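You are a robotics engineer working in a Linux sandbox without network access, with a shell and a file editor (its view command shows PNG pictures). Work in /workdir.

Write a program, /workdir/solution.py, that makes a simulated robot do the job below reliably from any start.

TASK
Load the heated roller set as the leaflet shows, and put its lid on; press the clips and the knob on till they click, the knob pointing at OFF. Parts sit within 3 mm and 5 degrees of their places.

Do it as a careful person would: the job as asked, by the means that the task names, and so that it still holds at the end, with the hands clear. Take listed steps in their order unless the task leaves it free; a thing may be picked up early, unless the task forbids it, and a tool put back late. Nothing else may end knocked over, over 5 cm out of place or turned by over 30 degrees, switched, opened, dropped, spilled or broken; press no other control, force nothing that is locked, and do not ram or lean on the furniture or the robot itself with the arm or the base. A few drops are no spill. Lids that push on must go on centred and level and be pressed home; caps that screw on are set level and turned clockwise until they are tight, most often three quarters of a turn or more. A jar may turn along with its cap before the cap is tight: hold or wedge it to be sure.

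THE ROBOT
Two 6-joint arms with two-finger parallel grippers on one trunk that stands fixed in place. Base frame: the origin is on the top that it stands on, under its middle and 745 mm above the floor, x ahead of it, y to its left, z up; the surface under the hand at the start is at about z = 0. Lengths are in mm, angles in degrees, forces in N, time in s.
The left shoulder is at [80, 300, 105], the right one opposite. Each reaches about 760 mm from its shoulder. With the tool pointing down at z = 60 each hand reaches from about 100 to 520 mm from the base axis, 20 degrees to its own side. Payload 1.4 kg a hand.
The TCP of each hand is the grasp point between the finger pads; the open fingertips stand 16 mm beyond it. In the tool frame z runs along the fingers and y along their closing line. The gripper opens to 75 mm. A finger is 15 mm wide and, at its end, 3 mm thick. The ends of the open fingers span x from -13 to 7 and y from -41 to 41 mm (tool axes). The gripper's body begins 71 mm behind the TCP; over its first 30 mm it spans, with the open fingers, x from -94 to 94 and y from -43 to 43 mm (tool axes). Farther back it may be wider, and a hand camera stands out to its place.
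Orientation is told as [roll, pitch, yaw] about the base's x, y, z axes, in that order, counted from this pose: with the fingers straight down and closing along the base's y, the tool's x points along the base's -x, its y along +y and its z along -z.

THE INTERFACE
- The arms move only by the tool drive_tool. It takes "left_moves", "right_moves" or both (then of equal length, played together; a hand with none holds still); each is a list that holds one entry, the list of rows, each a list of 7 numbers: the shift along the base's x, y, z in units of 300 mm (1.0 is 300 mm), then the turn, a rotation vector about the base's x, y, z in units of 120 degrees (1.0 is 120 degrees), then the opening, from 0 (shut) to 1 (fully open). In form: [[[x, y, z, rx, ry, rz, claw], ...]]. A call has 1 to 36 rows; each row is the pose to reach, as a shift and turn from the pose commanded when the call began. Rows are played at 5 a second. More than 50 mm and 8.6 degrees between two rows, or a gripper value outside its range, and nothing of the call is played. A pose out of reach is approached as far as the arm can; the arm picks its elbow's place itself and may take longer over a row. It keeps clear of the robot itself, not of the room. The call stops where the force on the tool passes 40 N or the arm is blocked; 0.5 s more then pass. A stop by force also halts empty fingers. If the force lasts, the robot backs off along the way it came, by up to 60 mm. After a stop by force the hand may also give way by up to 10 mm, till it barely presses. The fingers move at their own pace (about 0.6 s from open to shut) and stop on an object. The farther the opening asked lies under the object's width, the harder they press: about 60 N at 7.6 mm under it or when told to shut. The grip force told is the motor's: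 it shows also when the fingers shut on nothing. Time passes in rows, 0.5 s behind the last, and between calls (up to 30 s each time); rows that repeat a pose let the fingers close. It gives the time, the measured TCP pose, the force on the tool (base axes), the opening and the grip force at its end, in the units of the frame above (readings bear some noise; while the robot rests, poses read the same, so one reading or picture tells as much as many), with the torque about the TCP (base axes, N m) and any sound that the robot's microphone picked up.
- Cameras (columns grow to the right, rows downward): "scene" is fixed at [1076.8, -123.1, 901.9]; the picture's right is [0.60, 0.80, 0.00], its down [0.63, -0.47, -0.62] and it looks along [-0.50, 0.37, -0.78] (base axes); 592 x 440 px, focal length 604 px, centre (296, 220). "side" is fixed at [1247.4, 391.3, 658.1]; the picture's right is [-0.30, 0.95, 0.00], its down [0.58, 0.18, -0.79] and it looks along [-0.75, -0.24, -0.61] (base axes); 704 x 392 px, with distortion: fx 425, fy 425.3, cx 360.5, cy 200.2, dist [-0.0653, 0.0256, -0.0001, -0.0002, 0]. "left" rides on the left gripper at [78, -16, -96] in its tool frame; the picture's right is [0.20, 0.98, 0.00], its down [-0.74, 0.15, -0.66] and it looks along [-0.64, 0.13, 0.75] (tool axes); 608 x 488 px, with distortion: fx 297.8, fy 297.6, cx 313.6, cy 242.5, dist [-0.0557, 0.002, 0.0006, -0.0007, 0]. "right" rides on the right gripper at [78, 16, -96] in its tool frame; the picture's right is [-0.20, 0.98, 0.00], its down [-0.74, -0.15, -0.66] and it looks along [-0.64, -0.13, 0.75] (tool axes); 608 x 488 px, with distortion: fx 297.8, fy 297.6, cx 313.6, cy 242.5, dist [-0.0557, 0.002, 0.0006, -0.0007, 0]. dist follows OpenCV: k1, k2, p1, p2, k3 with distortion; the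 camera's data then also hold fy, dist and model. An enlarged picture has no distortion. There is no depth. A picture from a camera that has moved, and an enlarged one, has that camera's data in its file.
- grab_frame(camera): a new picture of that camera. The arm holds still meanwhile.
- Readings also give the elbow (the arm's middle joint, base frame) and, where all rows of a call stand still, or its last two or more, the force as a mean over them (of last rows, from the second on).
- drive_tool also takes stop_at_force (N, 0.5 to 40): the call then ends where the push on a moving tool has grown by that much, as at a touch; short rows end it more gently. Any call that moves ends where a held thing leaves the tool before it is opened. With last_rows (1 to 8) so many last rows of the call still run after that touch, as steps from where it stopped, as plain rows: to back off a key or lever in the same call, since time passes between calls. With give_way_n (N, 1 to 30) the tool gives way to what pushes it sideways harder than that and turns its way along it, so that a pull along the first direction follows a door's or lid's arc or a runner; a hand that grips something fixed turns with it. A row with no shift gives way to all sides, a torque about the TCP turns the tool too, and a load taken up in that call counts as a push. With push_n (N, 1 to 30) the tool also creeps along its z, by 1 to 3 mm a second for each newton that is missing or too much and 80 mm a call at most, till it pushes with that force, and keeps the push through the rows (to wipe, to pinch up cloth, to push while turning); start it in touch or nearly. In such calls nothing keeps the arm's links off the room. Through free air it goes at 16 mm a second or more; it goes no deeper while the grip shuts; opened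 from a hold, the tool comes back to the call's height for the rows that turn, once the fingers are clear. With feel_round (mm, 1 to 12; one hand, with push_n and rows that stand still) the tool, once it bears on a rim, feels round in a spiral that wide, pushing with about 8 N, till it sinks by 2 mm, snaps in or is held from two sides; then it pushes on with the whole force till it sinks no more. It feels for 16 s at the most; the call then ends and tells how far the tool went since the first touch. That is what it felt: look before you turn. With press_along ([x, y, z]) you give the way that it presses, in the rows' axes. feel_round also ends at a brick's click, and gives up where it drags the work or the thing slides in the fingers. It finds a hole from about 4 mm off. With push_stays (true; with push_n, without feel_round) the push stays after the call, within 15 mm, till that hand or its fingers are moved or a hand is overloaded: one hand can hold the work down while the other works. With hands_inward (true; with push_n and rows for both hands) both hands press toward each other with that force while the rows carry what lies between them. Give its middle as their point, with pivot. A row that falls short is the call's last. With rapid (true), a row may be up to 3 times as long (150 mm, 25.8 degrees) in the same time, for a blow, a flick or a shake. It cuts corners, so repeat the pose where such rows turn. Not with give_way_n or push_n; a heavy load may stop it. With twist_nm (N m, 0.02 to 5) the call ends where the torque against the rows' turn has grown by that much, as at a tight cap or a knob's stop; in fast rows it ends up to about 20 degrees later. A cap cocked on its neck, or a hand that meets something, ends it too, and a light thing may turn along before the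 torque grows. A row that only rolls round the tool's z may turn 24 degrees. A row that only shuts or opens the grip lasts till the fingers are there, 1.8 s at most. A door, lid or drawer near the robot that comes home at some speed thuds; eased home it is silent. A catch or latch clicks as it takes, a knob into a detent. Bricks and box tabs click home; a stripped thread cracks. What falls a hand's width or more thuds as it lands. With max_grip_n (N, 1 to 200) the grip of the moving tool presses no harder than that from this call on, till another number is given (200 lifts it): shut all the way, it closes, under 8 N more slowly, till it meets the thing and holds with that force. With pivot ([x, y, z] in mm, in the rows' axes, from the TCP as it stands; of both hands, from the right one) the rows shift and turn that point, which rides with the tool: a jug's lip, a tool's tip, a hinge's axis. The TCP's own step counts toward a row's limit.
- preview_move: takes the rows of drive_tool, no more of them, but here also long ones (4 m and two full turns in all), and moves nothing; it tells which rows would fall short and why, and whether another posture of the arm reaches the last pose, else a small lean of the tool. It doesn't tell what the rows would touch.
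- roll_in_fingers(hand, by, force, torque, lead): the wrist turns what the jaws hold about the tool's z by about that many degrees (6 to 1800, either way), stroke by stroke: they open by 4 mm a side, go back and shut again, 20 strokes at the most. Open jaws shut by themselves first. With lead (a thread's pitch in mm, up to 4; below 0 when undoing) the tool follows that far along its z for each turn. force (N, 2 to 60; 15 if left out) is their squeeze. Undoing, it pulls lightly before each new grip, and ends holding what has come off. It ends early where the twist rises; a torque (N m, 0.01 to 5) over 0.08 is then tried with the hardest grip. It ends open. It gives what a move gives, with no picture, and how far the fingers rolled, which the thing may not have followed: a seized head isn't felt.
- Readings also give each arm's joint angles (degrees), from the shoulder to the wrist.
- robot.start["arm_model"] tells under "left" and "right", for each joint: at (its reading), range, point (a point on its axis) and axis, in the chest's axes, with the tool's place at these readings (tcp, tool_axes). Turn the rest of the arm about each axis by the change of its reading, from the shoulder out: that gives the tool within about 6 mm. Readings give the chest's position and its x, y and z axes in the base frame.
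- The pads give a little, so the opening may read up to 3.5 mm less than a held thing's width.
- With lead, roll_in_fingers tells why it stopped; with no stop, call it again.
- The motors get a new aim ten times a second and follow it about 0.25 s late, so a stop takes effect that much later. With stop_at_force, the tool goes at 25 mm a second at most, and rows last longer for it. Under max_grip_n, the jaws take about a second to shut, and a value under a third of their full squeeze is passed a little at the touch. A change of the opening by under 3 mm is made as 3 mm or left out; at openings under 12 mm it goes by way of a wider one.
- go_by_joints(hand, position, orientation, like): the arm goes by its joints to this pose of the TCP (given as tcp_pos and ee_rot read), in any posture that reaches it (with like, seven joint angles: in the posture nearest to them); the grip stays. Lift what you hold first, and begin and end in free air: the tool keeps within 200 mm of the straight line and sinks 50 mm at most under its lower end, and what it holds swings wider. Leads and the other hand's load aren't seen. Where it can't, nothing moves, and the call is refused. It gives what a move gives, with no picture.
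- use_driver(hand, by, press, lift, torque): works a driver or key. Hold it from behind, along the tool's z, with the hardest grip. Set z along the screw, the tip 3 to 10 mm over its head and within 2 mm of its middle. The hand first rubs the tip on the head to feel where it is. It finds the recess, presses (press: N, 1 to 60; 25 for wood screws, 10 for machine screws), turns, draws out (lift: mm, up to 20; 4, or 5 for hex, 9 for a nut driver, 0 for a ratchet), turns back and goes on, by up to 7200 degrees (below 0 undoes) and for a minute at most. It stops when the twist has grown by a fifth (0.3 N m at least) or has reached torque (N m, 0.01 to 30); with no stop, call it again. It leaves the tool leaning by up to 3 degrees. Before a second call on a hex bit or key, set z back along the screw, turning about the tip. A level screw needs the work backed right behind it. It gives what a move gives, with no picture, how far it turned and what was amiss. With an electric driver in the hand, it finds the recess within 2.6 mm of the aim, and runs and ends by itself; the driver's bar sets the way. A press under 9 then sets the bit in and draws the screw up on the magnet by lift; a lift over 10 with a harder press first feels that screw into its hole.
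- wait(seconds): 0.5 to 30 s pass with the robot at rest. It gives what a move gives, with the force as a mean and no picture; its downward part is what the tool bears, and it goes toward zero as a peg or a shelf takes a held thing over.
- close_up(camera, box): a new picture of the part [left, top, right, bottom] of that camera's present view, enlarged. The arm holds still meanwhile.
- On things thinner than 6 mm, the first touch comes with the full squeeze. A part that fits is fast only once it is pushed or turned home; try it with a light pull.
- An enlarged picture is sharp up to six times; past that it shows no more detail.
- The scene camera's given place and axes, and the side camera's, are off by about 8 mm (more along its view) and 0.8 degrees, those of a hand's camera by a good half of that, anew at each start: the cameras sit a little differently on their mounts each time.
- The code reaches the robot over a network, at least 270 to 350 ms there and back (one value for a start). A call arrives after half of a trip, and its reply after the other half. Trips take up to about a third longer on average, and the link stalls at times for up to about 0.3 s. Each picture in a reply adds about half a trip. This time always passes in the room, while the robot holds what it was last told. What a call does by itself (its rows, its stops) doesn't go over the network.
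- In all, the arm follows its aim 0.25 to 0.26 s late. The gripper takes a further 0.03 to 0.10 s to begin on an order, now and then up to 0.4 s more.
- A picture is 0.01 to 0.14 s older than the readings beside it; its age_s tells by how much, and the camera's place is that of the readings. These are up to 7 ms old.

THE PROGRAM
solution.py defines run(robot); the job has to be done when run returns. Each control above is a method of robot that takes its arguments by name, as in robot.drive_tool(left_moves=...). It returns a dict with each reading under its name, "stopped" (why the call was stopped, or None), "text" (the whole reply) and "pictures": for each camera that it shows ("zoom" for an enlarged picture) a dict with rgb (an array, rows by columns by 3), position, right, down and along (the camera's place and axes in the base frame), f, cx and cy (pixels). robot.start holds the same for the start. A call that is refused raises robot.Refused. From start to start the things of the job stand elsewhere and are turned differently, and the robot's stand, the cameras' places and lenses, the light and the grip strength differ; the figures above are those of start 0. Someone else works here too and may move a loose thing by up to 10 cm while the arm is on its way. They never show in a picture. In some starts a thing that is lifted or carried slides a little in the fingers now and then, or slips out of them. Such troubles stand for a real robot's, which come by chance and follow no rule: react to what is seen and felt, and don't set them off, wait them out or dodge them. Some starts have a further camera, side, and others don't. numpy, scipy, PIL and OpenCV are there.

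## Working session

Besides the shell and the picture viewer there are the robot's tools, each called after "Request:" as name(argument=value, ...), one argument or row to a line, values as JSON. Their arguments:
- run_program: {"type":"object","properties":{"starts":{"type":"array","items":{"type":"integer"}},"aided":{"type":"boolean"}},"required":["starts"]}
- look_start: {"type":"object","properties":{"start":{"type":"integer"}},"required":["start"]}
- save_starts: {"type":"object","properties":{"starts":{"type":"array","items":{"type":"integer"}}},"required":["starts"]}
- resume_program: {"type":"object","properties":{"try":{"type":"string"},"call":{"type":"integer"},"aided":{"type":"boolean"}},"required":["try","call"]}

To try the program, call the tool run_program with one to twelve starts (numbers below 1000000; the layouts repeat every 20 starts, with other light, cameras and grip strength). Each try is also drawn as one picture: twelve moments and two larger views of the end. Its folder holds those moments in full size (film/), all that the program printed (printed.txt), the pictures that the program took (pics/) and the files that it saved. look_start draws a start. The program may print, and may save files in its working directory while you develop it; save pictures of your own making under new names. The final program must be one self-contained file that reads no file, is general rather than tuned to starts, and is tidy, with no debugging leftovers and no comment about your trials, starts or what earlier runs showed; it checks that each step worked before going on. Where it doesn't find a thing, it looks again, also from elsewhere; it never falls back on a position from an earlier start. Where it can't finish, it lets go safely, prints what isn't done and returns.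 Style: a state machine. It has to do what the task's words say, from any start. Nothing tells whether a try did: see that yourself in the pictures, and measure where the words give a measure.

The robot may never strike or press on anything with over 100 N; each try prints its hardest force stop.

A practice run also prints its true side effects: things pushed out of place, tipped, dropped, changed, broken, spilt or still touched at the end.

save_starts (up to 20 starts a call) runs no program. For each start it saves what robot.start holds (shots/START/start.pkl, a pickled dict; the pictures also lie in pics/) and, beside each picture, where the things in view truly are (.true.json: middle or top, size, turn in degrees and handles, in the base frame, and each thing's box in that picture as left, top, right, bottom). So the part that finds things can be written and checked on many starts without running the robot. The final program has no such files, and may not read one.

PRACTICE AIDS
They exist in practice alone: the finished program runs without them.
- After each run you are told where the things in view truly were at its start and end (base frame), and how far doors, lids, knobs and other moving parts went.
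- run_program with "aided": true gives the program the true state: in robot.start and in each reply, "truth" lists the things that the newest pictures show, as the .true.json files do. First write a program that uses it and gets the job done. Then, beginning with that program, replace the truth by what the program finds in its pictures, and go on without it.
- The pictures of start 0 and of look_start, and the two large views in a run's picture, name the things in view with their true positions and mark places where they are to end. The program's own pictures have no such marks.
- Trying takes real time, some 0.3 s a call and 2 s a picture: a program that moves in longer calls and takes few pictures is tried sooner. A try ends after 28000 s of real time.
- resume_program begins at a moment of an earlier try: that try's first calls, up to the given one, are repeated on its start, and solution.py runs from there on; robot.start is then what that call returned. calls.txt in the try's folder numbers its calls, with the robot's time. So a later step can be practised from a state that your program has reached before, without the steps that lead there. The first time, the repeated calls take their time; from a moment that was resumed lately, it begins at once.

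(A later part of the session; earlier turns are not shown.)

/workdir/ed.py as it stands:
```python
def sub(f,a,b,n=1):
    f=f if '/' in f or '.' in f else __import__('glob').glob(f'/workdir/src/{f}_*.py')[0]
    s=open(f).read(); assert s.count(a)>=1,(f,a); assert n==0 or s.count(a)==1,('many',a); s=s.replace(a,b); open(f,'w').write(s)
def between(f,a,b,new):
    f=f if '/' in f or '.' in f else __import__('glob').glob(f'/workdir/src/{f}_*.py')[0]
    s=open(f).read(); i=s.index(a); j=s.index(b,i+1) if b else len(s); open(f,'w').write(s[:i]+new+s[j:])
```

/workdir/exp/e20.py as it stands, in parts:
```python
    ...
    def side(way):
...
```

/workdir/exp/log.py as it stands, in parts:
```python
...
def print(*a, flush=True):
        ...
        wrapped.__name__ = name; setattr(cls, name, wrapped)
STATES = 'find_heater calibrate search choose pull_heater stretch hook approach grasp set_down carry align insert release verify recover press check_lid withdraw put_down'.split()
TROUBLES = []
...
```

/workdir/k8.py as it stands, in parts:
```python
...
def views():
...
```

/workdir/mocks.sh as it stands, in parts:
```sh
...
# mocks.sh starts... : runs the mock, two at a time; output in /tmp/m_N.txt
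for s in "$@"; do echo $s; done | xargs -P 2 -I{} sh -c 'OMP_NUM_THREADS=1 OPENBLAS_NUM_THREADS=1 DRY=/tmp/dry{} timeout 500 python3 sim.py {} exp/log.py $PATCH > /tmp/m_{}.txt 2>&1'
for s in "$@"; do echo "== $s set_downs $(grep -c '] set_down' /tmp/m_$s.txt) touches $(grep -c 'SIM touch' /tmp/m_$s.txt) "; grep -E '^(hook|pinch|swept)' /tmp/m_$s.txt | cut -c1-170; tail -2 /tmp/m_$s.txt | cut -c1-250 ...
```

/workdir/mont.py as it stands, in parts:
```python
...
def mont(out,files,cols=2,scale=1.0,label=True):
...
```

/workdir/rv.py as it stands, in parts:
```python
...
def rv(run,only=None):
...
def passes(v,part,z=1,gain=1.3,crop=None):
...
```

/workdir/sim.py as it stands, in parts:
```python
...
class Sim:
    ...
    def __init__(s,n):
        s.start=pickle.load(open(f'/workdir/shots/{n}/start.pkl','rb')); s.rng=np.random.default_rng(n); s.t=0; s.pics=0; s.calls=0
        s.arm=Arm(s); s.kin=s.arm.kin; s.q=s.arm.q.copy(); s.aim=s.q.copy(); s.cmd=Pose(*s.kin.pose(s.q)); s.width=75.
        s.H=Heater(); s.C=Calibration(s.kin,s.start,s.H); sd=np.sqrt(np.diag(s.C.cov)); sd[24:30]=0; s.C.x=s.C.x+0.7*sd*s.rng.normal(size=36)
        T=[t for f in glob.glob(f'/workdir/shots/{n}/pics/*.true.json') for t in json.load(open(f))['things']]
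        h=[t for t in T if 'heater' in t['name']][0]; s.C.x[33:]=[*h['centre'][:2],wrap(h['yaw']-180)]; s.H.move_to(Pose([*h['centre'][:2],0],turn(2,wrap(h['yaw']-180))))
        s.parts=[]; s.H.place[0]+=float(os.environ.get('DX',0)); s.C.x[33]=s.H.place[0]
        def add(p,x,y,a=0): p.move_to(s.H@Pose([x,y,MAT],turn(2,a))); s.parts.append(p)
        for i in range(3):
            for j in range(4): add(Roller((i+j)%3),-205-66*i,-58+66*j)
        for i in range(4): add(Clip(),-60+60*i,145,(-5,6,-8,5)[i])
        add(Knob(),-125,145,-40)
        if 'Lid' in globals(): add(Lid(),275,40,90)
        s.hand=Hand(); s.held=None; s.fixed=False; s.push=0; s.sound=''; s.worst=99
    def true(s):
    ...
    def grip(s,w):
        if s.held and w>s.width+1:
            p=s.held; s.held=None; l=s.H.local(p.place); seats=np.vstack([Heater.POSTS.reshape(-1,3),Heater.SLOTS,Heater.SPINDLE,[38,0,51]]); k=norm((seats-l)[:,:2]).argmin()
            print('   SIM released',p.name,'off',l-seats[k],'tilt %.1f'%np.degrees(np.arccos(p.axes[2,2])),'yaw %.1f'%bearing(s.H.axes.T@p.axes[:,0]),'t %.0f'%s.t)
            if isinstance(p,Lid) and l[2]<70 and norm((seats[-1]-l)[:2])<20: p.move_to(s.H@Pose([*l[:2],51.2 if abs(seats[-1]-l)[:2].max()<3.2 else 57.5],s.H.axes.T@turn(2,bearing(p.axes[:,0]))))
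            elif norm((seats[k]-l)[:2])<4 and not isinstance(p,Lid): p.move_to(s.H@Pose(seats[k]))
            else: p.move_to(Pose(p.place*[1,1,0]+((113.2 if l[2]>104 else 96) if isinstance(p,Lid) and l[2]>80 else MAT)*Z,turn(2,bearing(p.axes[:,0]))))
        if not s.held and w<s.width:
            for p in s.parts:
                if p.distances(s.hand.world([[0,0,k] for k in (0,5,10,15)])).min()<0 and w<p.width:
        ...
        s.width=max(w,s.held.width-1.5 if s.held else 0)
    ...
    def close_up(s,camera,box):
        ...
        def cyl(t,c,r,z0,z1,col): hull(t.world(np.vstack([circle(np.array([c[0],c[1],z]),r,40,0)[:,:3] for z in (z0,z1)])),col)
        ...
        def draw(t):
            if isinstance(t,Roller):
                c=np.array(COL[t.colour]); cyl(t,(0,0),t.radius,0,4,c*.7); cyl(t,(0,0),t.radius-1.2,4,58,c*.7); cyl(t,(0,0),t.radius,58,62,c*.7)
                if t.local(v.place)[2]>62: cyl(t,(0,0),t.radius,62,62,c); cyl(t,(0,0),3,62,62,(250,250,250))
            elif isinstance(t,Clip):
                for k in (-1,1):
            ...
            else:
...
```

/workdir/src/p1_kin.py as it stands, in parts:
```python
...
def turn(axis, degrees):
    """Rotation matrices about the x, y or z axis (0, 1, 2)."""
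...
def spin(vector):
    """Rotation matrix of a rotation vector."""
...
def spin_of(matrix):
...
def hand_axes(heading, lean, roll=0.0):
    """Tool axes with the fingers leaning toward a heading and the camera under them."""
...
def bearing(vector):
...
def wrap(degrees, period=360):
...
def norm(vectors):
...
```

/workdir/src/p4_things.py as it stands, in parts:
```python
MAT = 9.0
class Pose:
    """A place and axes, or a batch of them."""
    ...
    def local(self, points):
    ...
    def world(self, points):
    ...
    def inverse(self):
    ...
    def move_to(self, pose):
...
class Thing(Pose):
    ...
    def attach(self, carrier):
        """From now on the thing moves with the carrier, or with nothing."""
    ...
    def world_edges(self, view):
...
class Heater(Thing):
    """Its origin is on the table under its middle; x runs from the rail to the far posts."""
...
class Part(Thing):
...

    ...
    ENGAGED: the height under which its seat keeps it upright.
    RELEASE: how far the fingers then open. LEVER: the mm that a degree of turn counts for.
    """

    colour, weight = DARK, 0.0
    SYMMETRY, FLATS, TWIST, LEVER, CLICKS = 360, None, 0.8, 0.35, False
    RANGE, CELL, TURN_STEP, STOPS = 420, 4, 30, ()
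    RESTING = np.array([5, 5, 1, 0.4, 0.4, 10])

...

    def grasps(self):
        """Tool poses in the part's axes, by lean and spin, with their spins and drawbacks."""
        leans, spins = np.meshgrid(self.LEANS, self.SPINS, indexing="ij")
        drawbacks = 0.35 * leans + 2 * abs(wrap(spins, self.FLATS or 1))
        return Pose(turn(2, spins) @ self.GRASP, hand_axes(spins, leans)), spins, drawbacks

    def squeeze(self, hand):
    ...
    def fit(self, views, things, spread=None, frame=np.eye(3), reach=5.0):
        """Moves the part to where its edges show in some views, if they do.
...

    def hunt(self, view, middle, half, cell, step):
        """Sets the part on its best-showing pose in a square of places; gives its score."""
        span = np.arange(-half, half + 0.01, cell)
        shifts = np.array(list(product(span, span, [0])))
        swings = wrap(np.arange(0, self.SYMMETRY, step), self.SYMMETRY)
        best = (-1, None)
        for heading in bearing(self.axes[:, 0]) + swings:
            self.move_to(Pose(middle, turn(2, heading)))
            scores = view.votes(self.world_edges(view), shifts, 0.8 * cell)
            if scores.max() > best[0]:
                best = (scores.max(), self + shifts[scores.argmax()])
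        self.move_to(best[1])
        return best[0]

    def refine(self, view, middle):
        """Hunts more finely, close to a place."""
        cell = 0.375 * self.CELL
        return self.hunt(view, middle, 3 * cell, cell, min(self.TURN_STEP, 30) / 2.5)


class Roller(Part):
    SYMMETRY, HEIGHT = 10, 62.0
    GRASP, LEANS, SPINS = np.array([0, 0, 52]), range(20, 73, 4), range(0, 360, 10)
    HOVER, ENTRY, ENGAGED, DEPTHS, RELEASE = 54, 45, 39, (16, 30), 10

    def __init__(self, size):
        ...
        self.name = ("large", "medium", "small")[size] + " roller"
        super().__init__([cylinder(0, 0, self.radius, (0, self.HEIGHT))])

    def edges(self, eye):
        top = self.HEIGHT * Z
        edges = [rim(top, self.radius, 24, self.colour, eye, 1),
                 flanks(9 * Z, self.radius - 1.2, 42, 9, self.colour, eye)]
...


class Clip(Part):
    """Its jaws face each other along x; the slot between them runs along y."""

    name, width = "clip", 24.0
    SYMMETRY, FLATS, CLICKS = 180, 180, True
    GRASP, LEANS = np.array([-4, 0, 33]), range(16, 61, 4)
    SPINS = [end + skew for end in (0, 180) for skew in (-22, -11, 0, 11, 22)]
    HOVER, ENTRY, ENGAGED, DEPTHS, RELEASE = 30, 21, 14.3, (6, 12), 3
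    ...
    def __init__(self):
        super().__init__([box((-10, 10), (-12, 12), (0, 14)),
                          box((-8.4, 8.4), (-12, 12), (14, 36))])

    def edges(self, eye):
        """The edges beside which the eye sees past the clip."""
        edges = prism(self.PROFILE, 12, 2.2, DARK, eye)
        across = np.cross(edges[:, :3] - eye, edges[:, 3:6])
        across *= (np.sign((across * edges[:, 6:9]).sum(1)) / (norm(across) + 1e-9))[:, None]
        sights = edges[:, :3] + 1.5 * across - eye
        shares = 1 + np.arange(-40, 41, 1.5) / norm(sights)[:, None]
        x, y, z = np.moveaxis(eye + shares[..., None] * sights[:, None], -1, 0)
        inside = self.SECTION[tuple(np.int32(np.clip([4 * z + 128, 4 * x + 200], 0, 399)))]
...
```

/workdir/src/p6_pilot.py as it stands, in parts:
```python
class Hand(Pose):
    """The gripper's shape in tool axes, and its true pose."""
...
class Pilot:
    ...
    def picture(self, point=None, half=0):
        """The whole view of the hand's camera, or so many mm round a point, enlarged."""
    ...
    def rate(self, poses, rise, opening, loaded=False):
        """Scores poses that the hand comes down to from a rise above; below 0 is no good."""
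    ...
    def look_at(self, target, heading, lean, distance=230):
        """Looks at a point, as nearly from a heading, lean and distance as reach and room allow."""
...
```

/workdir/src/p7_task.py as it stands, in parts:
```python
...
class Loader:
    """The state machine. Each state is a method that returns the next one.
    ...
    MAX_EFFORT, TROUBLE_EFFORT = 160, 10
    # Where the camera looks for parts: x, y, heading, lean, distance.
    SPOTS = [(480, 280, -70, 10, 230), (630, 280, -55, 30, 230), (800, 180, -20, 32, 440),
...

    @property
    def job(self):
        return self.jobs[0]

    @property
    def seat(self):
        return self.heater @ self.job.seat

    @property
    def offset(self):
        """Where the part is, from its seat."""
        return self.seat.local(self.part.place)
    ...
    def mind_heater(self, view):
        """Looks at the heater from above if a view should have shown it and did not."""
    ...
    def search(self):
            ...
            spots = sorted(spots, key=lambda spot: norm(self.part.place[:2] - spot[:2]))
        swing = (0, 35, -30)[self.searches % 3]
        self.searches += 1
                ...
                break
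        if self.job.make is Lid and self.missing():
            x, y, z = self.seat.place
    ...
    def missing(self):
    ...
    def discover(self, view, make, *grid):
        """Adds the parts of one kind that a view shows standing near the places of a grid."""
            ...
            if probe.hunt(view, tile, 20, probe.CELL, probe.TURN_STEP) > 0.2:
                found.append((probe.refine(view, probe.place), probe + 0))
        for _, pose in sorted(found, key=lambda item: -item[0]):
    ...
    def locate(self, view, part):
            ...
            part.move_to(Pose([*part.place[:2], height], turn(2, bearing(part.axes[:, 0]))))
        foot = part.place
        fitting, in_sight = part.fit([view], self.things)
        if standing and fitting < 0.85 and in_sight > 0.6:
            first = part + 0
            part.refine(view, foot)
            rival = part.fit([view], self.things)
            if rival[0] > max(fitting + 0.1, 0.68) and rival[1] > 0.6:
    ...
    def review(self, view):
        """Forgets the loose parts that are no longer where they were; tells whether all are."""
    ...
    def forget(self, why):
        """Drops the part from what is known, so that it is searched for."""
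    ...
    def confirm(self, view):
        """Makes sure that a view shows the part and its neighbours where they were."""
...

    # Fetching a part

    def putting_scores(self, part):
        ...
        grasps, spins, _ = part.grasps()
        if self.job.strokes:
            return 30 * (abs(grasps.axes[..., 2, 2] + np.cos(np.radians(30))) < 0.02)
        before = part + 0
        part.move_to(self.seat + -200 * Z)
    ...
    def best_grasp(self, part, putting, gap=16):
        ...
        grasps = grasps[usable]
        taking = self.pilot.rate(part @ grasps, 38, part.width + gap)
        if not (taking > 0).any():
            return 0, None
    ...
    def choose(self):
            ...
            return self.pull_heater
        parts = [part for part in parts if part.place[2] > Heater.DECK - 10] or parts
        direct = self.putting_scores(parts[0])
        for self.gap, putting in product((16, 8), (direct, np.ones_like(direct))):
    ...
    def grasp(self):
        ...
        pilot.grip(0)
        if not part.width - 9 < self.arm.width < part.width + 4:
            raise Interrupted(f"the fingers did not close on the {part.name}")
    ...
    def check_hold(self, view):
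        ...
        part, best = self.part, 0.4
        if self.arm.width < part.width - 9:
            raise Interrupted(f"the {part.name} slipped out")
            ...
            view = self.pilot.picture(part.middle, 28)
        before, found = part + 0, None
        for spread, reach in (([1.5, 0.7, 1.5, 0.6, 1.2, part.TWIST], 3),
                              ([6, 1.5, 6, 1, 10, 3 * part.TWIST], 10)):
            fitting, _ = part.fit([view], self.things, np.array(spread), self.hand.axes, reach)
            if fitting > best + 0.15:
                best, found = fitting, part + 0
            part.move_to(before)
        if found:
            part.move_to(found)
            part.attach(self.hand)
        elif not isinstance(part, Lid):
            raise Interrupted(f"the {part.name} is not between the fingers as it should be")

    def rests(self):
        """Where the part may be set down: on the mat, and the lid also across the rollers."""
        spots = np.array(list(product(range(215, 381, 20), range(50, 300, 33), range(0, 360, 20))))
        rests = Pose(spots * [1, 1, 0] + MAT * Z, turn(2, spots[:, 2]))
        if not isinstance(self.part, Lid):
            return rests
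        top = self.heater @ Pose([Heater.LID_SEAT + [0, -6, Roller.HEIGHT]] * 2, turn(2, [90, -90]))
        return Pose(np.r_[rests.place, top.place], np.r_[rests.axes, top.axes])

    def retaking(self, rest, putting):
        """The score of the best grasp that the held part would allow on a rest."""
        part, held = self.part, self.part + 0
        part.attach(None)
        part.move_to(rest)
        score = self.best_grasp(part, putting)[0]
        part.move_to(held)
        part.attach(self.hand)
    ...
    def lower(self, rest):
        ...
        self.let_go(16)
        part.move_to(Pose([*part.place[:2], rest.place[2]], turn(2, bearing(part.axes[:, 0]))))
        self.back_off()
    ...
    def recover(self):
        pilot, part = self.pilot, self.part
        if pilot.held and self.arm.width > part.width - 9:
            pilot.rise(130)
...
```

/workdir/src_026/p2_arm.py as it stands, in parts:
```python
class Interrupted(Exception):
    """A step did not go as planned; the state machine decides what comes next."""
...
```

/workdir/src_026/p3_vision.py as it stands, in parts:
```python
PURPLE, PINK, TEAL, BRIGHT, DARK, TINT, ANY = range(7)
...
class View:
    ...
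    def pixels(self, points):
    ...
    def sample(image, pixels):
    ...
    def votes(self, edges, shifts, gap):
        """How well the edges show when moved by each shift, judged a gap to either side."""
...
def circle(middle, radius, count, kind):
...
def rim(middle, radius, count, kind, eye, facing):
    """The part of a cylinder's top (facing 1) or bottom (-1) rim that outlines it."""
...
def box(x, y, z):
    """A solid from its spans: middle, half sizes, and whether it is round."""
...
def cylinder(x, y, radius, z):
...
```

View /workdir/v/a.png

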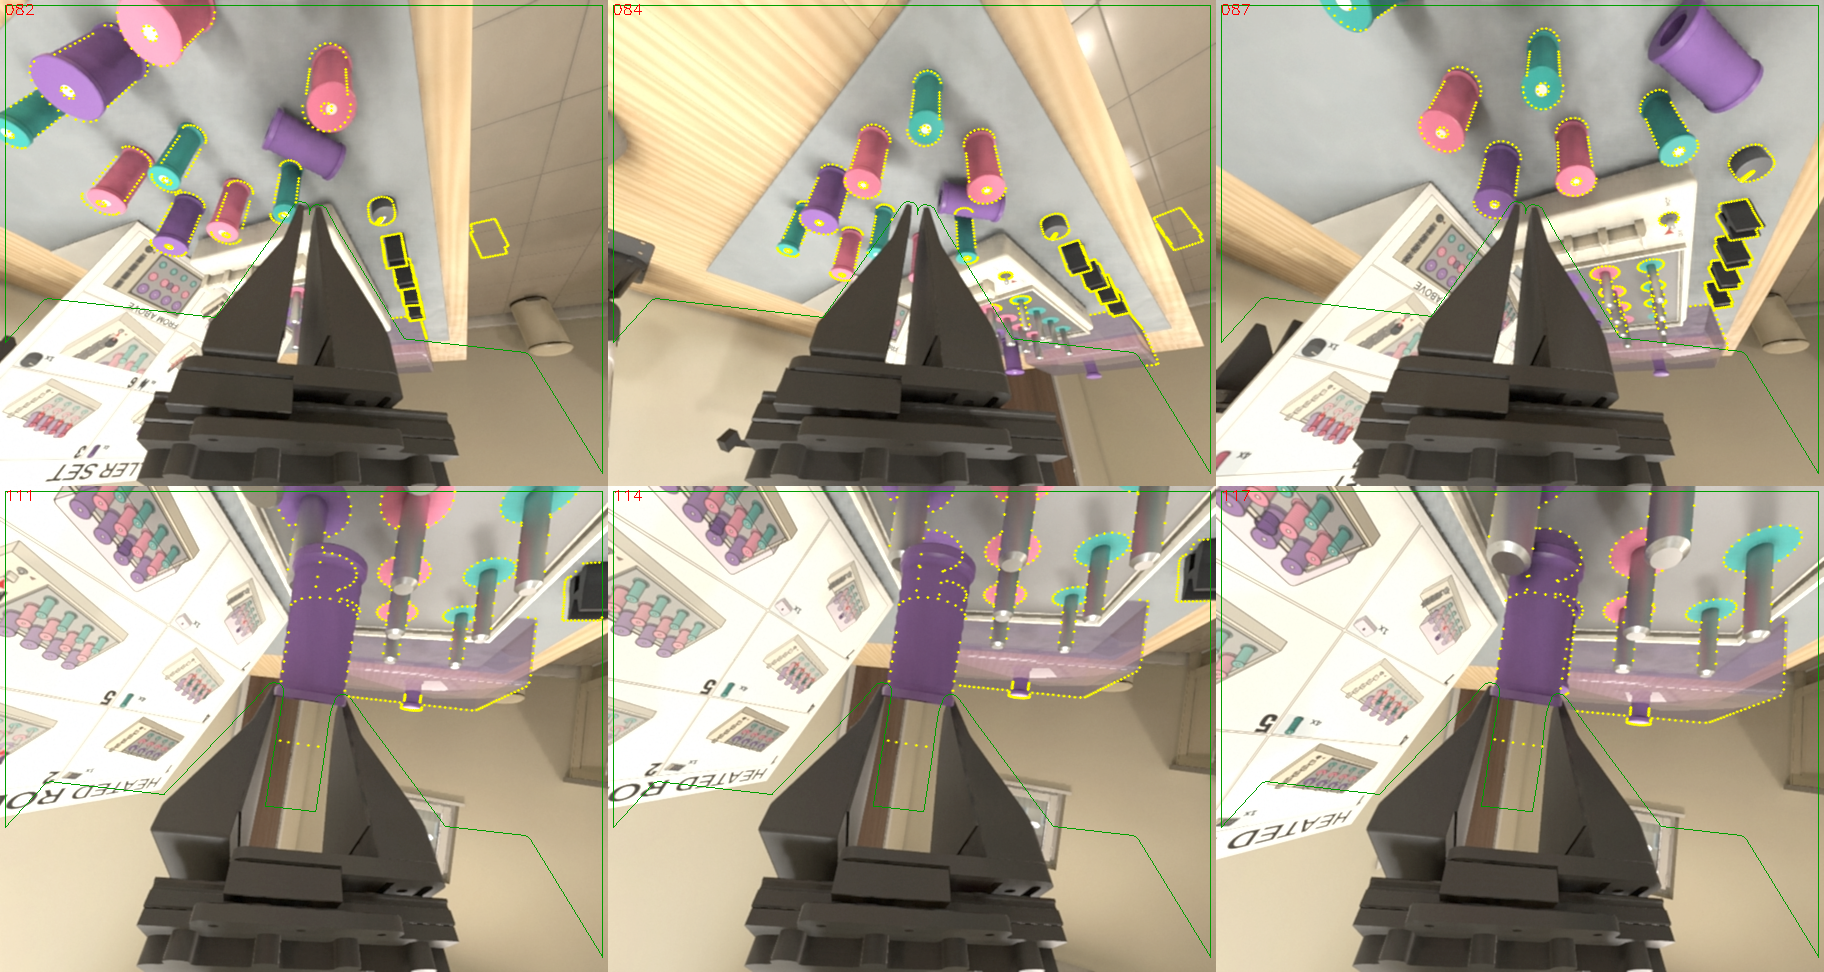

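```bash
cd /workdir && python3 - <<'E'
import re,glob,numpy as np
for f in sorted(glob.glob('runs/02[568]_start*/trace.txt')):
    st=''; out=[]; nb=0
    for l in open(f):
        if l.startswith('['): st=l.strip()
        m=re.match(r'\s+fit (.*?) \[.*\] (\S+) (\S+) moved \[(.*)\]',l)
        if m and ('carry' in st or 'align' in st or 'hook' in st):
            v=np.array(m[4].split(),float)
            if np.linalg.norm(v)>3.5 and 'lid' not in m[1]: out.append((st.split()[0][1:],m[1][:5],m[2],v.tolist()))
        nb+='not between' in l
    if out or nb: print(f[5:16],nb,out[:4])
E
```

```text
025_start28 0 [('56', 'large', '0.96', [-3.3, 1.3, 2.9]), ('97', 'large', '0.69', [2.0, -1.0, -5.3]), ('141', 'mediu', '0.79', [0.9, -2.0, -3.3])]
025_start29 0 [('55', 'large', '1.00', [-3.8, 0.9, 1.7]), ('155', 'mediu', '1.00', [-4.3, -0.2, 3.1]), ('176', 'mediu', '0.56', [11.5, -4.0, -8.2]), ('237', 'small', '0.94', [6.0, -0.9, -5.3])]
025_start30 0 [('77', 'large', '0.95', [6.3, -2.5, -5.8]), ('178', 'mediu', '1.00', [3.7, -2.3, -0.7]), ('199', 'mediu', '1.00', [-4.5, 0.1, 2.9]), ('499', 'clip', '0.87', [-3.7, 0.6, 1.4])]
025_start31 0 [('93', 'large', '1.00', [4.4, -2.5, -3.1]), ('158', 'mediu', '0.76', [-2.7, 0.8, 3.9]), ('193', 'mediu', '0.94', [4.0, -2.3, -0.6]), ('212', 'mediu', '0.96', [3.4, -1.0, -1.3])]
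025_start32 0 [('51', 'large', '1.00', [-4.7, 1.7, 0.2])]
025_start33 1 [('92', 'large', '0.84', [-4.6, 0.4, 2.2]), ('112', 'large', '0.95', [7.3, -3.4, -8.3]), ('222', 'mediu', '0.94', [6.6, -2.8, -3.5]), ('224', 'mediu', '0.94', [3.8, -1.1, -0.2])]
025_start34 0 [('90', 'large', '0.89', [-4.1, 0.5, 3.4])]
025_start35 0 [('76', 'large', '0.94', [5.9, -2.2, -5.1]), ('95', 'large', '1.00', [2.4, -3.3, -1.1]), ('95', 'large', '1.00', [3.1, -3.7, -1.3]), ('163', 'mediu', '0.71', [-2.7, 0.0, 2.4])]
025_start36 1 [('152', 'mediu', '1.00', [-3.4, -0.6, 1.7]), ('176', 'mediu', '0.93', [8.8, -2.8, -5.8]), ('259', 'small', '1.00', [2.8, 2.3, -1.7]), ('386', 'clip', '0.65', [-7.3, -1.5, 2.7])]
025_start37 0 [('75', 'large', '0.90', [5.3, -1.9, -7.2]), ('77', 'large', '0.88', [6.4, -1.7, -6.2]), ('141', 'mediu', '0.77', [-4.5, -0.2, 2.4]), ('162', 'mediu', '1.00', [-4.1, 2.3, 2.8])]
025_start38 0 [('73', 'large', '0.95', [6.9, -2.2, -8.2]), ('143', 'mediu', '1.00', [-5.0, 1.7, 2.8]), ('164', 'mediu', '0.91', [11.1, -2.8, -10.0]), ('166', 'mediu', '0.56', [11.9, -3.6, -7.6])]
025_start39 0 [('86', 'large', '0.89', [3.2, -1.4, -3.6]), ('149', 'mediu', '1.00', [-3.0, 0.0, 1.9]), ('168', 'mediu', '0.62', [5.1, -1.3, -2.4]), ('170', 'mediu', '0.69', [9.2, -2.4, -6.8])]
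026_start40 0 [('80', 'large', '0.84', [-6.8, 1.9, 2.7]), ('142', 'mediu', '0.83', [-4.6, 0.4, 3.0]), ('164', 'mediu', '1.00', [12.7, -3.9, -7.8]), ('252', 'small', '0.71', [4.3, -0.5, -3.0])]
026_start41 0 [('82', 'large', '1.00', [2.8, -1.4, -3.2]), ('142', 'mediu', '0.79', [-3.2, -2.1, 0.8]), ('160', 'mediu', '0.80', [3.4, -1.1, -5.4]), ('162', 'mediu', '0.76', [10.1, -3.7, -7.1])]
026_start42 11 [('89', 'large', '0.65', [-5.5, 1.0, 1.0]), ('94', 'large', '0.62', [-5.4, 1.6, -2.0]), ('99', 'large', '0.62', [-5.0, 1.6, -2.2]), ('104', 'large', '0.62', [-4.9, 1.6, -2.6])]
026_start43 0 [('95', 'large', '0.90', [6.6, -3.0, -4.8]), ('97', 'large', '0.90', [5.3, -2.8, -4.9]), ('164', 'mediu', '1.00', [3.3, -2.1, -1.0]), ('182', 'mediu', '0.94', [8.5, -2.5, -7.7])]
026_start44 0 [('217', 'mediu', '1.00', [-3.2, 1.4, 1.7]), ('235', 'mediu', '0.61', [6.5, -1.1, -4.1]), ('237', 'mediu', '0.73', [4.7, -0.7, -5.9]), ('245', 'mediu', '0.67', [2.5, 0.0, -5.0])]
026_start45 0 [('82', 'large', '0.76', [-3.0, 0.6, 1.8]), ('84', 'large', '0.89', [7.6, -3.5, -6.8]), ('147', 'mediu', '1.00', [-3.5, 1.1, 1.6]), ('147', 'mediu', '1.00', [-4.0, 1.0, 1.5])]
026_start46 0 [('78', 'large', '1.00', [-4.1, 1.7, 2.9]), ('157', 'mediu', '0.79', [-3.5, -0.2, 2.9]), ('180', 'mediu', '0.60', [5.1, -2.4, -3.5]), ('182', 'mediu', '0.88', [7.2, -2.7, -5.9])]
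026_start48 0 [('98', 'large', '0.87', [-3.6, 0.1, 2.7]), ('98', 'large', '1.00', [-6.7, 0.3, 5.4]), ('227', 'mediu', '0.94', [4.2, -2.9, -4.1]), ('229', 'mediu', '0.93', [9.8, -3.6, -6.3])]
026_start49 0 [('147', 'mediu', '0.79', [-3.2, 0.5, 2.4]), ('232', 'small', '0.85', [-5.1, -1.2, 1.4]), ('254', 'small', '0.75', [6.1, -2.9, -5.4]), ('256', 'small', '0.70', [8.0, -2.8, -6.5])]
026_start50 0 [('144', 'mediu', '0.96', [-3.3, 0.9, 1.3]), ('166', 'mediu', '0.88', [9.3, -3.2, -6.7]), ('236', 'small', '0.82', [-3.8, 1.0, 2.0]), ('258', 'small', '1.00', [5.6, -1.8, -3.9])]
026_start51 0 [('142', 'large', '0.94', [3.1, -1.3, -2.3]), ('333', 'small', '0.88', [4.1, -0.1, -2.3]), ('335', 'small', '0.96', [3.3, -0.3, -4.0]), ('355', 'small', '0.78', [4.2, -0.1, -2.6])]
028_start36 0 [('59', 'large', '1.00', [-3.0, 0.7, -4.9])]
```

```bash
cd /workdir && cat > k16.py <<'E'
from rv import *
np.set_printoptions(precision=1,suppress=True,linewidth=220)
V=rv('026_start42',[88,91,93,96]); ims=[]
for k,v in V.items():
    part=[t for t in v.things if getattr(t,'car','')=='Hand'][0]; before=part+0
    for slid in (0,8,16,24):
        part.move_to(before+-slid*Z); r=part.fit([v],v.things,np.array([6,1.5,6,1,10,2.4]),v.hand.axes,10)
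        print(k,slid,'%.2f %.2f'%r,part.place-before.place,'tilt',spin_of(part.axes@before.axes.T)@v.hand.axes, 'tcp in roller',part.local(v.hand.place))
        if slid==16: ims.append(passes(v,part,2,crop=(200,0,430,300)))
mont('v/a.png',ims,4)
E
python3 k16.py
```

```text
88 0 0.48 0.62 [0. 0. 0.] tilt [0. 0. 0.] tcp in roller [-0.7  0.  51.7]
88 8 0.41 0.64 [ 0.  0. -8.] tilt [0. 0. 0.] tcp in roller [-1.  -0.1 59.7]
88 16 1.00 0.69 [ -9.5   2.  -18.7] tilt [ 0.   7.8 -0.7] tcp in roller [-1.4  0.5 71.2]
88 24 1.00 0.69 [ -9.5   2.  -18.8] tilt [ 0.   7.8 -0.7] tcp in roller [-1.5  0.5 71.3]
91 0 0.65 0.57 [-5.5  1.   1. ] tilt [ 0.   4.3 -0.3] tcp in roller [ 0.9  0.7 50.9]
91 8 0.56 0.80 [-6.8  1.5 -7.7] tilt [-0.   4.9 -0.2] tcp in roller [ 1.2  0.8 59.7]
91 16 0.89 0.88 [ -8.2   2.  -19.1] tilt [-0.   5.8 -0.3] tcp in roller [ 0.5  0.7 71.2]
91 24 0.89 0.86 [ -8.7   2.1 -19.3] tilt [-0.   7.5 -0.5] tcp in roller [-1.2  0.6 71.4]
93 0 0.35 0.48 [0. 0. 0.] tilt [0. 0. 0.] tcp in roller [ 1.5  0.7 52.2]
93 8 0.48 0.55 [ 0.  0. -8.] tilt [0. 0. 0.] tcp in roller [ 0.9  0.7 60.2]
93 16 0.50 0.55 [  0.   0. -16.] tilt [0. 0. 0.] tcp in roller [ 0.2  0.7 68.2]
93 24 0.88 0.57 [ -6.    1.6 -19.6] tilt [  0.3 -10.2  -1.2] tcp in roller [18.7 -0.3 70.1]
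96 0 0.62 0.65 [-5.4  1.6 -2. ] tilt [ 0.   7.6 -0.2] tcp in roller [-0.   0.8 54.7]
96 8 0.50 0.81 [ 0.  0. -8.] tilt [0. 0. 0.] tcp in roller [ 1.6  0.7 60.2]
96 16 0.89 0.88 [ -6.3   1.9 -18.4] tilt [ 0.   6.1 -0.1] tcp in roller [ 0.7  0.9 71. ]
96 24 0.89 0.88 [ -6.2   1.9 -18.4] tilt [ 0.   6.3 -0.1] tcp in roller [ 0.4  0.8 71.1]
```

```bash
cd /workdir && python3 - <<'E'
from ed import *
# parts
sub('p4','''    RELEASE: how far the fingers then open. LEVER: the mm that a degree of turn counts for.
    """
''','''    RELEASE: how far the fingers then open. LEVER: the mm that a degree of turn counts for.
    GIVE: how far the fingers may shut under its width. stance: how it is looked for.
    """
''')
sub('p4','''    colour, weight = DARK, 0.0
    SYMMETRY, FLATS, TWIST, LEVER, CLICKS = 360, None, 0.8, 0.35, False
''','''    colour, weight, stance = DARK, 0.0, Pose()
    SYMMETRY, FLATS, TWIST, LEVER, GIVE, CLICKS = 360, None, 0.8, 0.35, 9, False
''')
sub('p4','''    def grasps(self):
        """Tool poses in the part's axes, by lean and spin, with their spins and drawbacks."""
        leans, spins = np.meshgrid(self.LEANS, self.SPINS, indexing="ij")
        drawbacks = 0.35 * leans + 2 * abs(wrap(spins, self.FLATS or 1))
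        return Pose(turn(2, spins) @ self.GRASP, hand_axes(spins, leans)), spins, drawbacks
''','''    @property
    def held_badly(self):
        """Whether it has slid down to the fingertips."""
        return self.hold.inverse().place[2] > self.GRASP[2] + 10

    def grasps(self):
        """Tool poses in the part's axes, by lean and spin, with their spins and drawbacks."""
        leans, spins = np.meshgrid(self.LEANS, self.SPINS, indexing="ij")
        drawbacks = 0.35 * abs(leans) + 2 * abs(wrap(spins, self.FLATS or 1))
        return Pose(turn(2, spins) @ self.GRASP, hand_axes(spins, leans)), spins, drawbacks
''')
between('p4','    def hunt(self, view','class Roller(Part):','''    def hunt(self, view, middle, half, cell, step):
        """Sets the part on its best-showing pose in a square of places; gives its score."""
        span = np.arange(-half, half + 0.01, cell)
        shifts = np.array(list(product(span, span, [0])))
        swings = wrap(np.arange(0, self.SYMMETRY, step), self.SYMMETRY)
        best = (-1, None)
        for heading in bearing(self.axes[:, 1]) - 90 + swings:
            self.move_to(Pose(middle, turn(2, heading)) @ self.stance)
            scores = view.votes(self.world_edges(view), shifts, 0.8 * cell)
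            if scores.max() > best[0]:
                best = (scores.max(), self + shifts[scores.argmax()])
        self.move_to(best[1])
        return best[0]

    def refine(self, view):
        """Hunts more finely, close to where the part is."""
        cell, middle = 0.375 * self.CELL, (self @ self.stance.inverse()).place
        return self.hunt(view, middle, 3 * cell, cell, min(self.TURN_STEP, 30) / 2.5)


''')
sub('p4','''    GRASP, LEANS, SPINS = np.array([0, 0, 52]), range(20, 73, 4), range(0, 360, 10)
''','''    GRASP, LEANS, SPINS = np.array([0, 0, 52]), [*range(20, 73, 4), 90, -90], range(0, 360, 10)
''')
sub('p4','''        super().__init__([cylinder(0, 0, self.radius, (0, self.HEIGHT))])

    def edges(self, eye):
        top = self.HEIGHT * Z
        edges = [rim(top, self.radius, 24''','''        self.on_its_side = Pose([-self.HEIGHT / 2, 0, self.radius], turn(1, 90))
        super().__init__([cylinder(0, 0, self.radius, (0, self.HEIGHT))])

    def grasps(self):
        """A roller that lies is taken less deeply, so that the fingertips clear the mat."""
        poses, spins, drawbacks = super().grasps()
        if abs(self.axes[2, 2]) < 0.5:
            poses = poses + (20.5 - self.radius) * self.axes[2]
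        return poses, spins, drawbacks

    def squeeze(self, hand):
        """The pads also lay its axis in their plane."""
        axis, closing, gripped = self.axes[:, 2], hand.axes[:, 1], self.world(self.GRASP)
        self.axes = spin(np.degrees(axis @ closing) * np.cross(closing, axis)) @ self.axes
        self.place = gripped - self.axes @ self.GRASP
        super().squeeze(hand)

    def edges(self, eye):
        top = self.HEIGHT * Z
        edges = [rim(top, self.radius, 24''')
sub('p4','''class Clip(Part):
    """Its jaws face each other along x; the slot between them runs along y."""
''','''class FallenRoller(Roller):
    """What is looked for when a roller may lie on its side, with either end its top."""

    SYMMETRY, TURN_STEP = 180, 15

    def __init__(self, size):
        super().__init__(size)
        self.stance = self.on_its_side

    def edges(self, eye):
        edges = super().edges(eye)
        return edges[edges[:, 9] != BRIGHT]


class Clip(Part):
    """Its jaws face each other along x; the slot between them runs along y.

    It is taken across its jaws only to get it out of a tight place.
    """
''')
sub('p4','''    SYMMETRY, FLATS, CLICKS = 180, 180, True
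''','''    SYMMETRY, FLATS, GIVE, CLICKS = 180, 90, 13, True
''')
sub('p4',"for skew in (-22, -11, 0, 11, 22)]","for skew in (-22, -11, 0, 11, 22, 90)]")
sub('p4','''                          box((-8.4, 8.4), (-12, 12), (14, 36))])
''','''                          box((-8.4, 8.4), (-12, 12), (14, 36))])

    @property
    def held_badly(self):
        return super().held_badly or abs(self.hold.axes[1, 0]) > 0.7

    def grasps(self):
        poses, spins, drawbacks = super().grasps()
        return poses, spins, drawbacks + 60 * (spins % 180 == 90)
''')
# task
between('p7','        swing = (0, 35, -30)','        if self.job.make is Lid and','''        swing, views = (0, 35, -30)[self.searches % 3], []
        self.searches += 1
        for x, y, heading, lean, distance in spots:
            view = self.pilot.look_at(np.array([x, y, 30]), heading + swing, lean + abs(swing) / 3,
                                      distance)
            views.append(view)
            self.review(view)
            for job in {job.name: job for job in self.missing()}.values():
                self.discover(view, job.make, *self.BENCH)
            self.mind_heater(view)
            if not self.missing():
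                break
        for view, size in product(views, range(3)):
            if any(job.name == Roller(size).name for job in self.missing()):
                self.discover(view, partial(FallenRoller, size), *self.BENCH)
''')
sub('p7','''    # Where the camera looks for parts''','''    BENCH = range(120, 921, 40), range(-60, 341, 40), [MAT]
    # Where the camera looks for parts''')
sub('p7','probe.refine(view, probe.place)','probe.refine(view)')
sub('p7','''        foot = part.place
        fitting, in_sight = part.fit([view], self.things)
        if standing and fitting < 0.85 and in_sight > 0.6:
            first = part + 0
            part.refine(view, foot)
''','''        level = part + 0
        fitting, in_sight = part.fit([view], self.things)
        if standing and fitting < 0.85 and in_sight > 0.6:
            first = part + 0
            part.move_to(level)
            part.refine(view)
''')
sub('p7','''    # Fetching a part
''','''    def tell_ends(self):
        """Finds out which way a fallen roller lies: its top has a white dot, its foot a bore."""
        pilot, fallen = self.pilot, self.part
        outward = bearing(fallen.middle - pilot.kin.base)
        along = outward + wrap(bearing(fallen.axes[:, 2]) - outward, 180)
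        for heading, lean in product(along + np.array([0, 30, -30]), (25, 50)):
            self.confirm(pilot.look_at(fallen.middle, heading, lean, 190))
            view = pilot.picture(fallen.middle, 60)
            roller = Roller(fallen.colour)
            for flip in (Pose(), Pose(fallen.HEIGHT * Z, turn(1, 180))):
                end = fallen @ flip
                spots = end.world(np.vstack([circle(0 * Z, radius, 8, ANY)[:, :3]
                                             for radius in (1.5, fallen.radius - 2.5)]))
                eye = end.local(view.place)
                if -eye[2] > 0.3 * norm(eye) and fallen.in_sight(spots, view, self.things).all():
                    light = view.sample(view.rgb, view.pixels(spots)).sum(-1).reshape(2, -1)
                    centre, face = np.median(light, 1)
                    print("ends", centre, face, eye)
                    roller.move_to(end if centre < face else end @ Pose(fallen.HEIGHT * Z, turn(1, 180)))
                    self.things[self.things.index(fallen)] = self.part = roller
                    return self.choose
        self.forget("does not show its ends")

    # Fetching a part
''')
sub('p7','''        parts = [part for part in parts if part.place[2] > Heater.DECK - 10] or parts
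''','''        parts = ([part for part in parts if part.place[2] > Heater.DECK - 10]
                 or [part for part in parts if part.axes[2, 2] > 0.5] or parts)
        if isinstance(parts[0], FallenRoller):
            self.part = parts[0]
            return self.tell_ends
''')
sub('p7','''        taking = self.pilot.rate(part @ grasps, 38, part.width + gap)
''','''        rise = 110 if isinstance(part, Lid) and part.place[2] < Heater.DECK - 10 else 38
        taking = self.pilot.rate(part @ grasps, rise, part.width + gap)
''')
sub('p7','if not part.width - 9 < self.arm.width','if not part.width - part.GIVE < self.arm.width')
sub('p7','if self.arm.width < part.width - 9:','if self.arm.width < part.width - part.GIVE:')
sub('p7','self.arm.width > part.width - 9:','self.arm.width > part.width - part.GIVE:')
between('p7','        before, found = part + 0, None','    def rests(self):','''        before, found = part + 0, None
        near, far = [1.5, 0.7, 1.5, 0.6, 1.2, part.TWIST], [6, 1.5, 6, 1, 10, 3 * part.TWIST]
        for spread, reach, slid in ((near, 3, 0), (far, 10, 0), (far, 10, 9), (far, 10, 18)):
            part.move_to(before + -slid * Z)
            fitting, _ = part.fit([view], self.things, np.array(spread), self.hand.axes, reach)
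            if fitting > best + 0.15:
                best, found = fitting, part + 0
            if best > 0.85:
                break
        part.move_to(found or before)
        part.attach(self.hand)
        if part.held_badly or not (found or isinstance(part, Lid)):
            raise Interrupted(f"the {part.name} is not between the fingers as it should be")

''')
between('p7','    def rests(self):','    def retaking(','''    def rests(self):
        """Where the part may be set down on the mat.

        The lid may also rest across the rollers, and a roller that is held flat on its side.
        """
        part = self.part
        spots = np.array(list(product(range(215, 381, 20), range(50, 300, 33), range(0, 360, 20))))
        rests = Pose(spots * [1, 1, 0] + MAT * Z, turn(2, spots[:, 2]))
        if isinstance(part, Roller) and abs(part.hold.axes[2, 2]) < 0.45:
            return rests @ part.on_its_side @ Pose(axes=turn(2, -bearing(part.hold.axes[2])))
        if not isinstance(part, Lid):
            return rests
        top = self.heater @ Pose([Heater.LID_SEAT + [0, -6, Roller.HEIGHT]] * 2, turn(2, [90, -90]))
        return Pose(np.r_[rests.place, top.place], np.r_[rests.axes, top.axes])

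''')
sub('p7',"part.move_to(Pose([*part.place[:2], rest.place[2]], turn(2, bearing(part.axes[:, 0]))))","part.move_to(Pose([*part.place[:2], rest.place[2]], rest.axes))")
sub('p7','''        if self.job.strokes:
            return self.hook
''','''        if part.held_badly:
            return self.set_down
        if self.job.strokes:
            return self.hook
''')
sub('exp/log.py',"STATES = 'find_heater","STATES = 'tell_ends find_heater")
# mock
sub('sim.py',"        s.hand=Hand(); s.held=None","""        if os.environ.get('FALL'):
            k,x,y,a=map(int,os.environ['FALL'].split(',')); s.parts[k].move_to(Pose([x,y,MAT],turn(2,a))@s.parts[k].on_its_side)
        if os.environ.get('CLIP'): s.parts[12].place=s.H.world([-72,118,MAT])
        s.hand=Hand(); s.held=None""")
sub('sim.py',"            elif norm((seats[k]-l)[:2])<4","            elif abs(p.axes[2,2])<.5: p.move_to(Pose(p.middle*[1,1,0]+MAT*Z,turn(2,bearing(p.axes[:,2])))@p.on_its_side)\n            elif norm((seats[k]-l)[:2])<4")
sub('sim.py',"                if t.local(v.place)[2]>62:","                if t.local(v.place)[2]<0: cyl(t,(0,0),t.radius,0,0,c*.8); cyl(t,(0,0),t.radius*.55,0,0,c*.4)\n                if t.local(v.place)[2]>62:")
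E
sed -n 1,45p src/p1*.py | grep -n -A4 'def hand_axes\|def wrap\|def spin'; cat > k17.py <<'E'
from rv import *
np.set_printoptions(precision=1,suppress=True,linewidth=220)
V=rv('026_start42',[64,66,68,70,72,74,76,78]); ims=[]
for k,v in V.items():
    L=Loader.__new__(Loader); L.things=list(v.things); n=len(L.things); t0=time.process_time()
    for size in range(3): L.discover(v,partial(FallenRoller,size),*Loader.BENCH)
    print(k,[(t.name,t.middle,bearing(t.axes[:,2]),t.fit([v],L.things)) for t in L.things[n:]],'%.1f s'%(time.process_time()-t0))
E
python3 k17.py
```

```text
28:def spin(vector):
29-    """Rotation matrix of a rotation vector."""
30-    return cv2.Rodrigues(np.radians(np.asarray(vector, float)))[0]
31-
32-
33:def spin_of(matrix):
34-    return Rotation.from_matrix(matrix).as_rotvec(degrees=True)
35-
36-
37:def hand_axes(heading, lean, roll=0.0):
38-    """Tool axes with the fingers leaning toward a heading and the camera under them."""
39-    return turn(2, heading) @ turn(1, 180 - np.asarray(lean, float)) @ turn(2, roll)
40-
41-
64 [('large roller', array([314.5, 222.2,  23.8]), np.float64(36.94698908768033), (np.float64(0.9285714285714286), np.float64(1.0)))] 3.9 s
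66 [('large roller', array([314. , 221.2,  25. ]), np.float64(-142.78714249885013), (np.float64(0.9393939393939394), np.float64(0.7857142857142857)))] 3.7 s
68 [('large roller', array([312.9, 222.1,  25.7]), np.float64(-143.52493096370694), (np.float64(0.9210526315789473), np.float64(0.9047619047619048)))] 3.5 s
70 [('large roller', array([313.9, 222.2,  25.2]), np.float64(36.47417150787482), (np.float64(1.0), np.float64(1.0)))] 3.6 s
72 [] 2.6 s
74 [] 2.5 s
76 [] 0.8 s
78 [] 2.6 s
```

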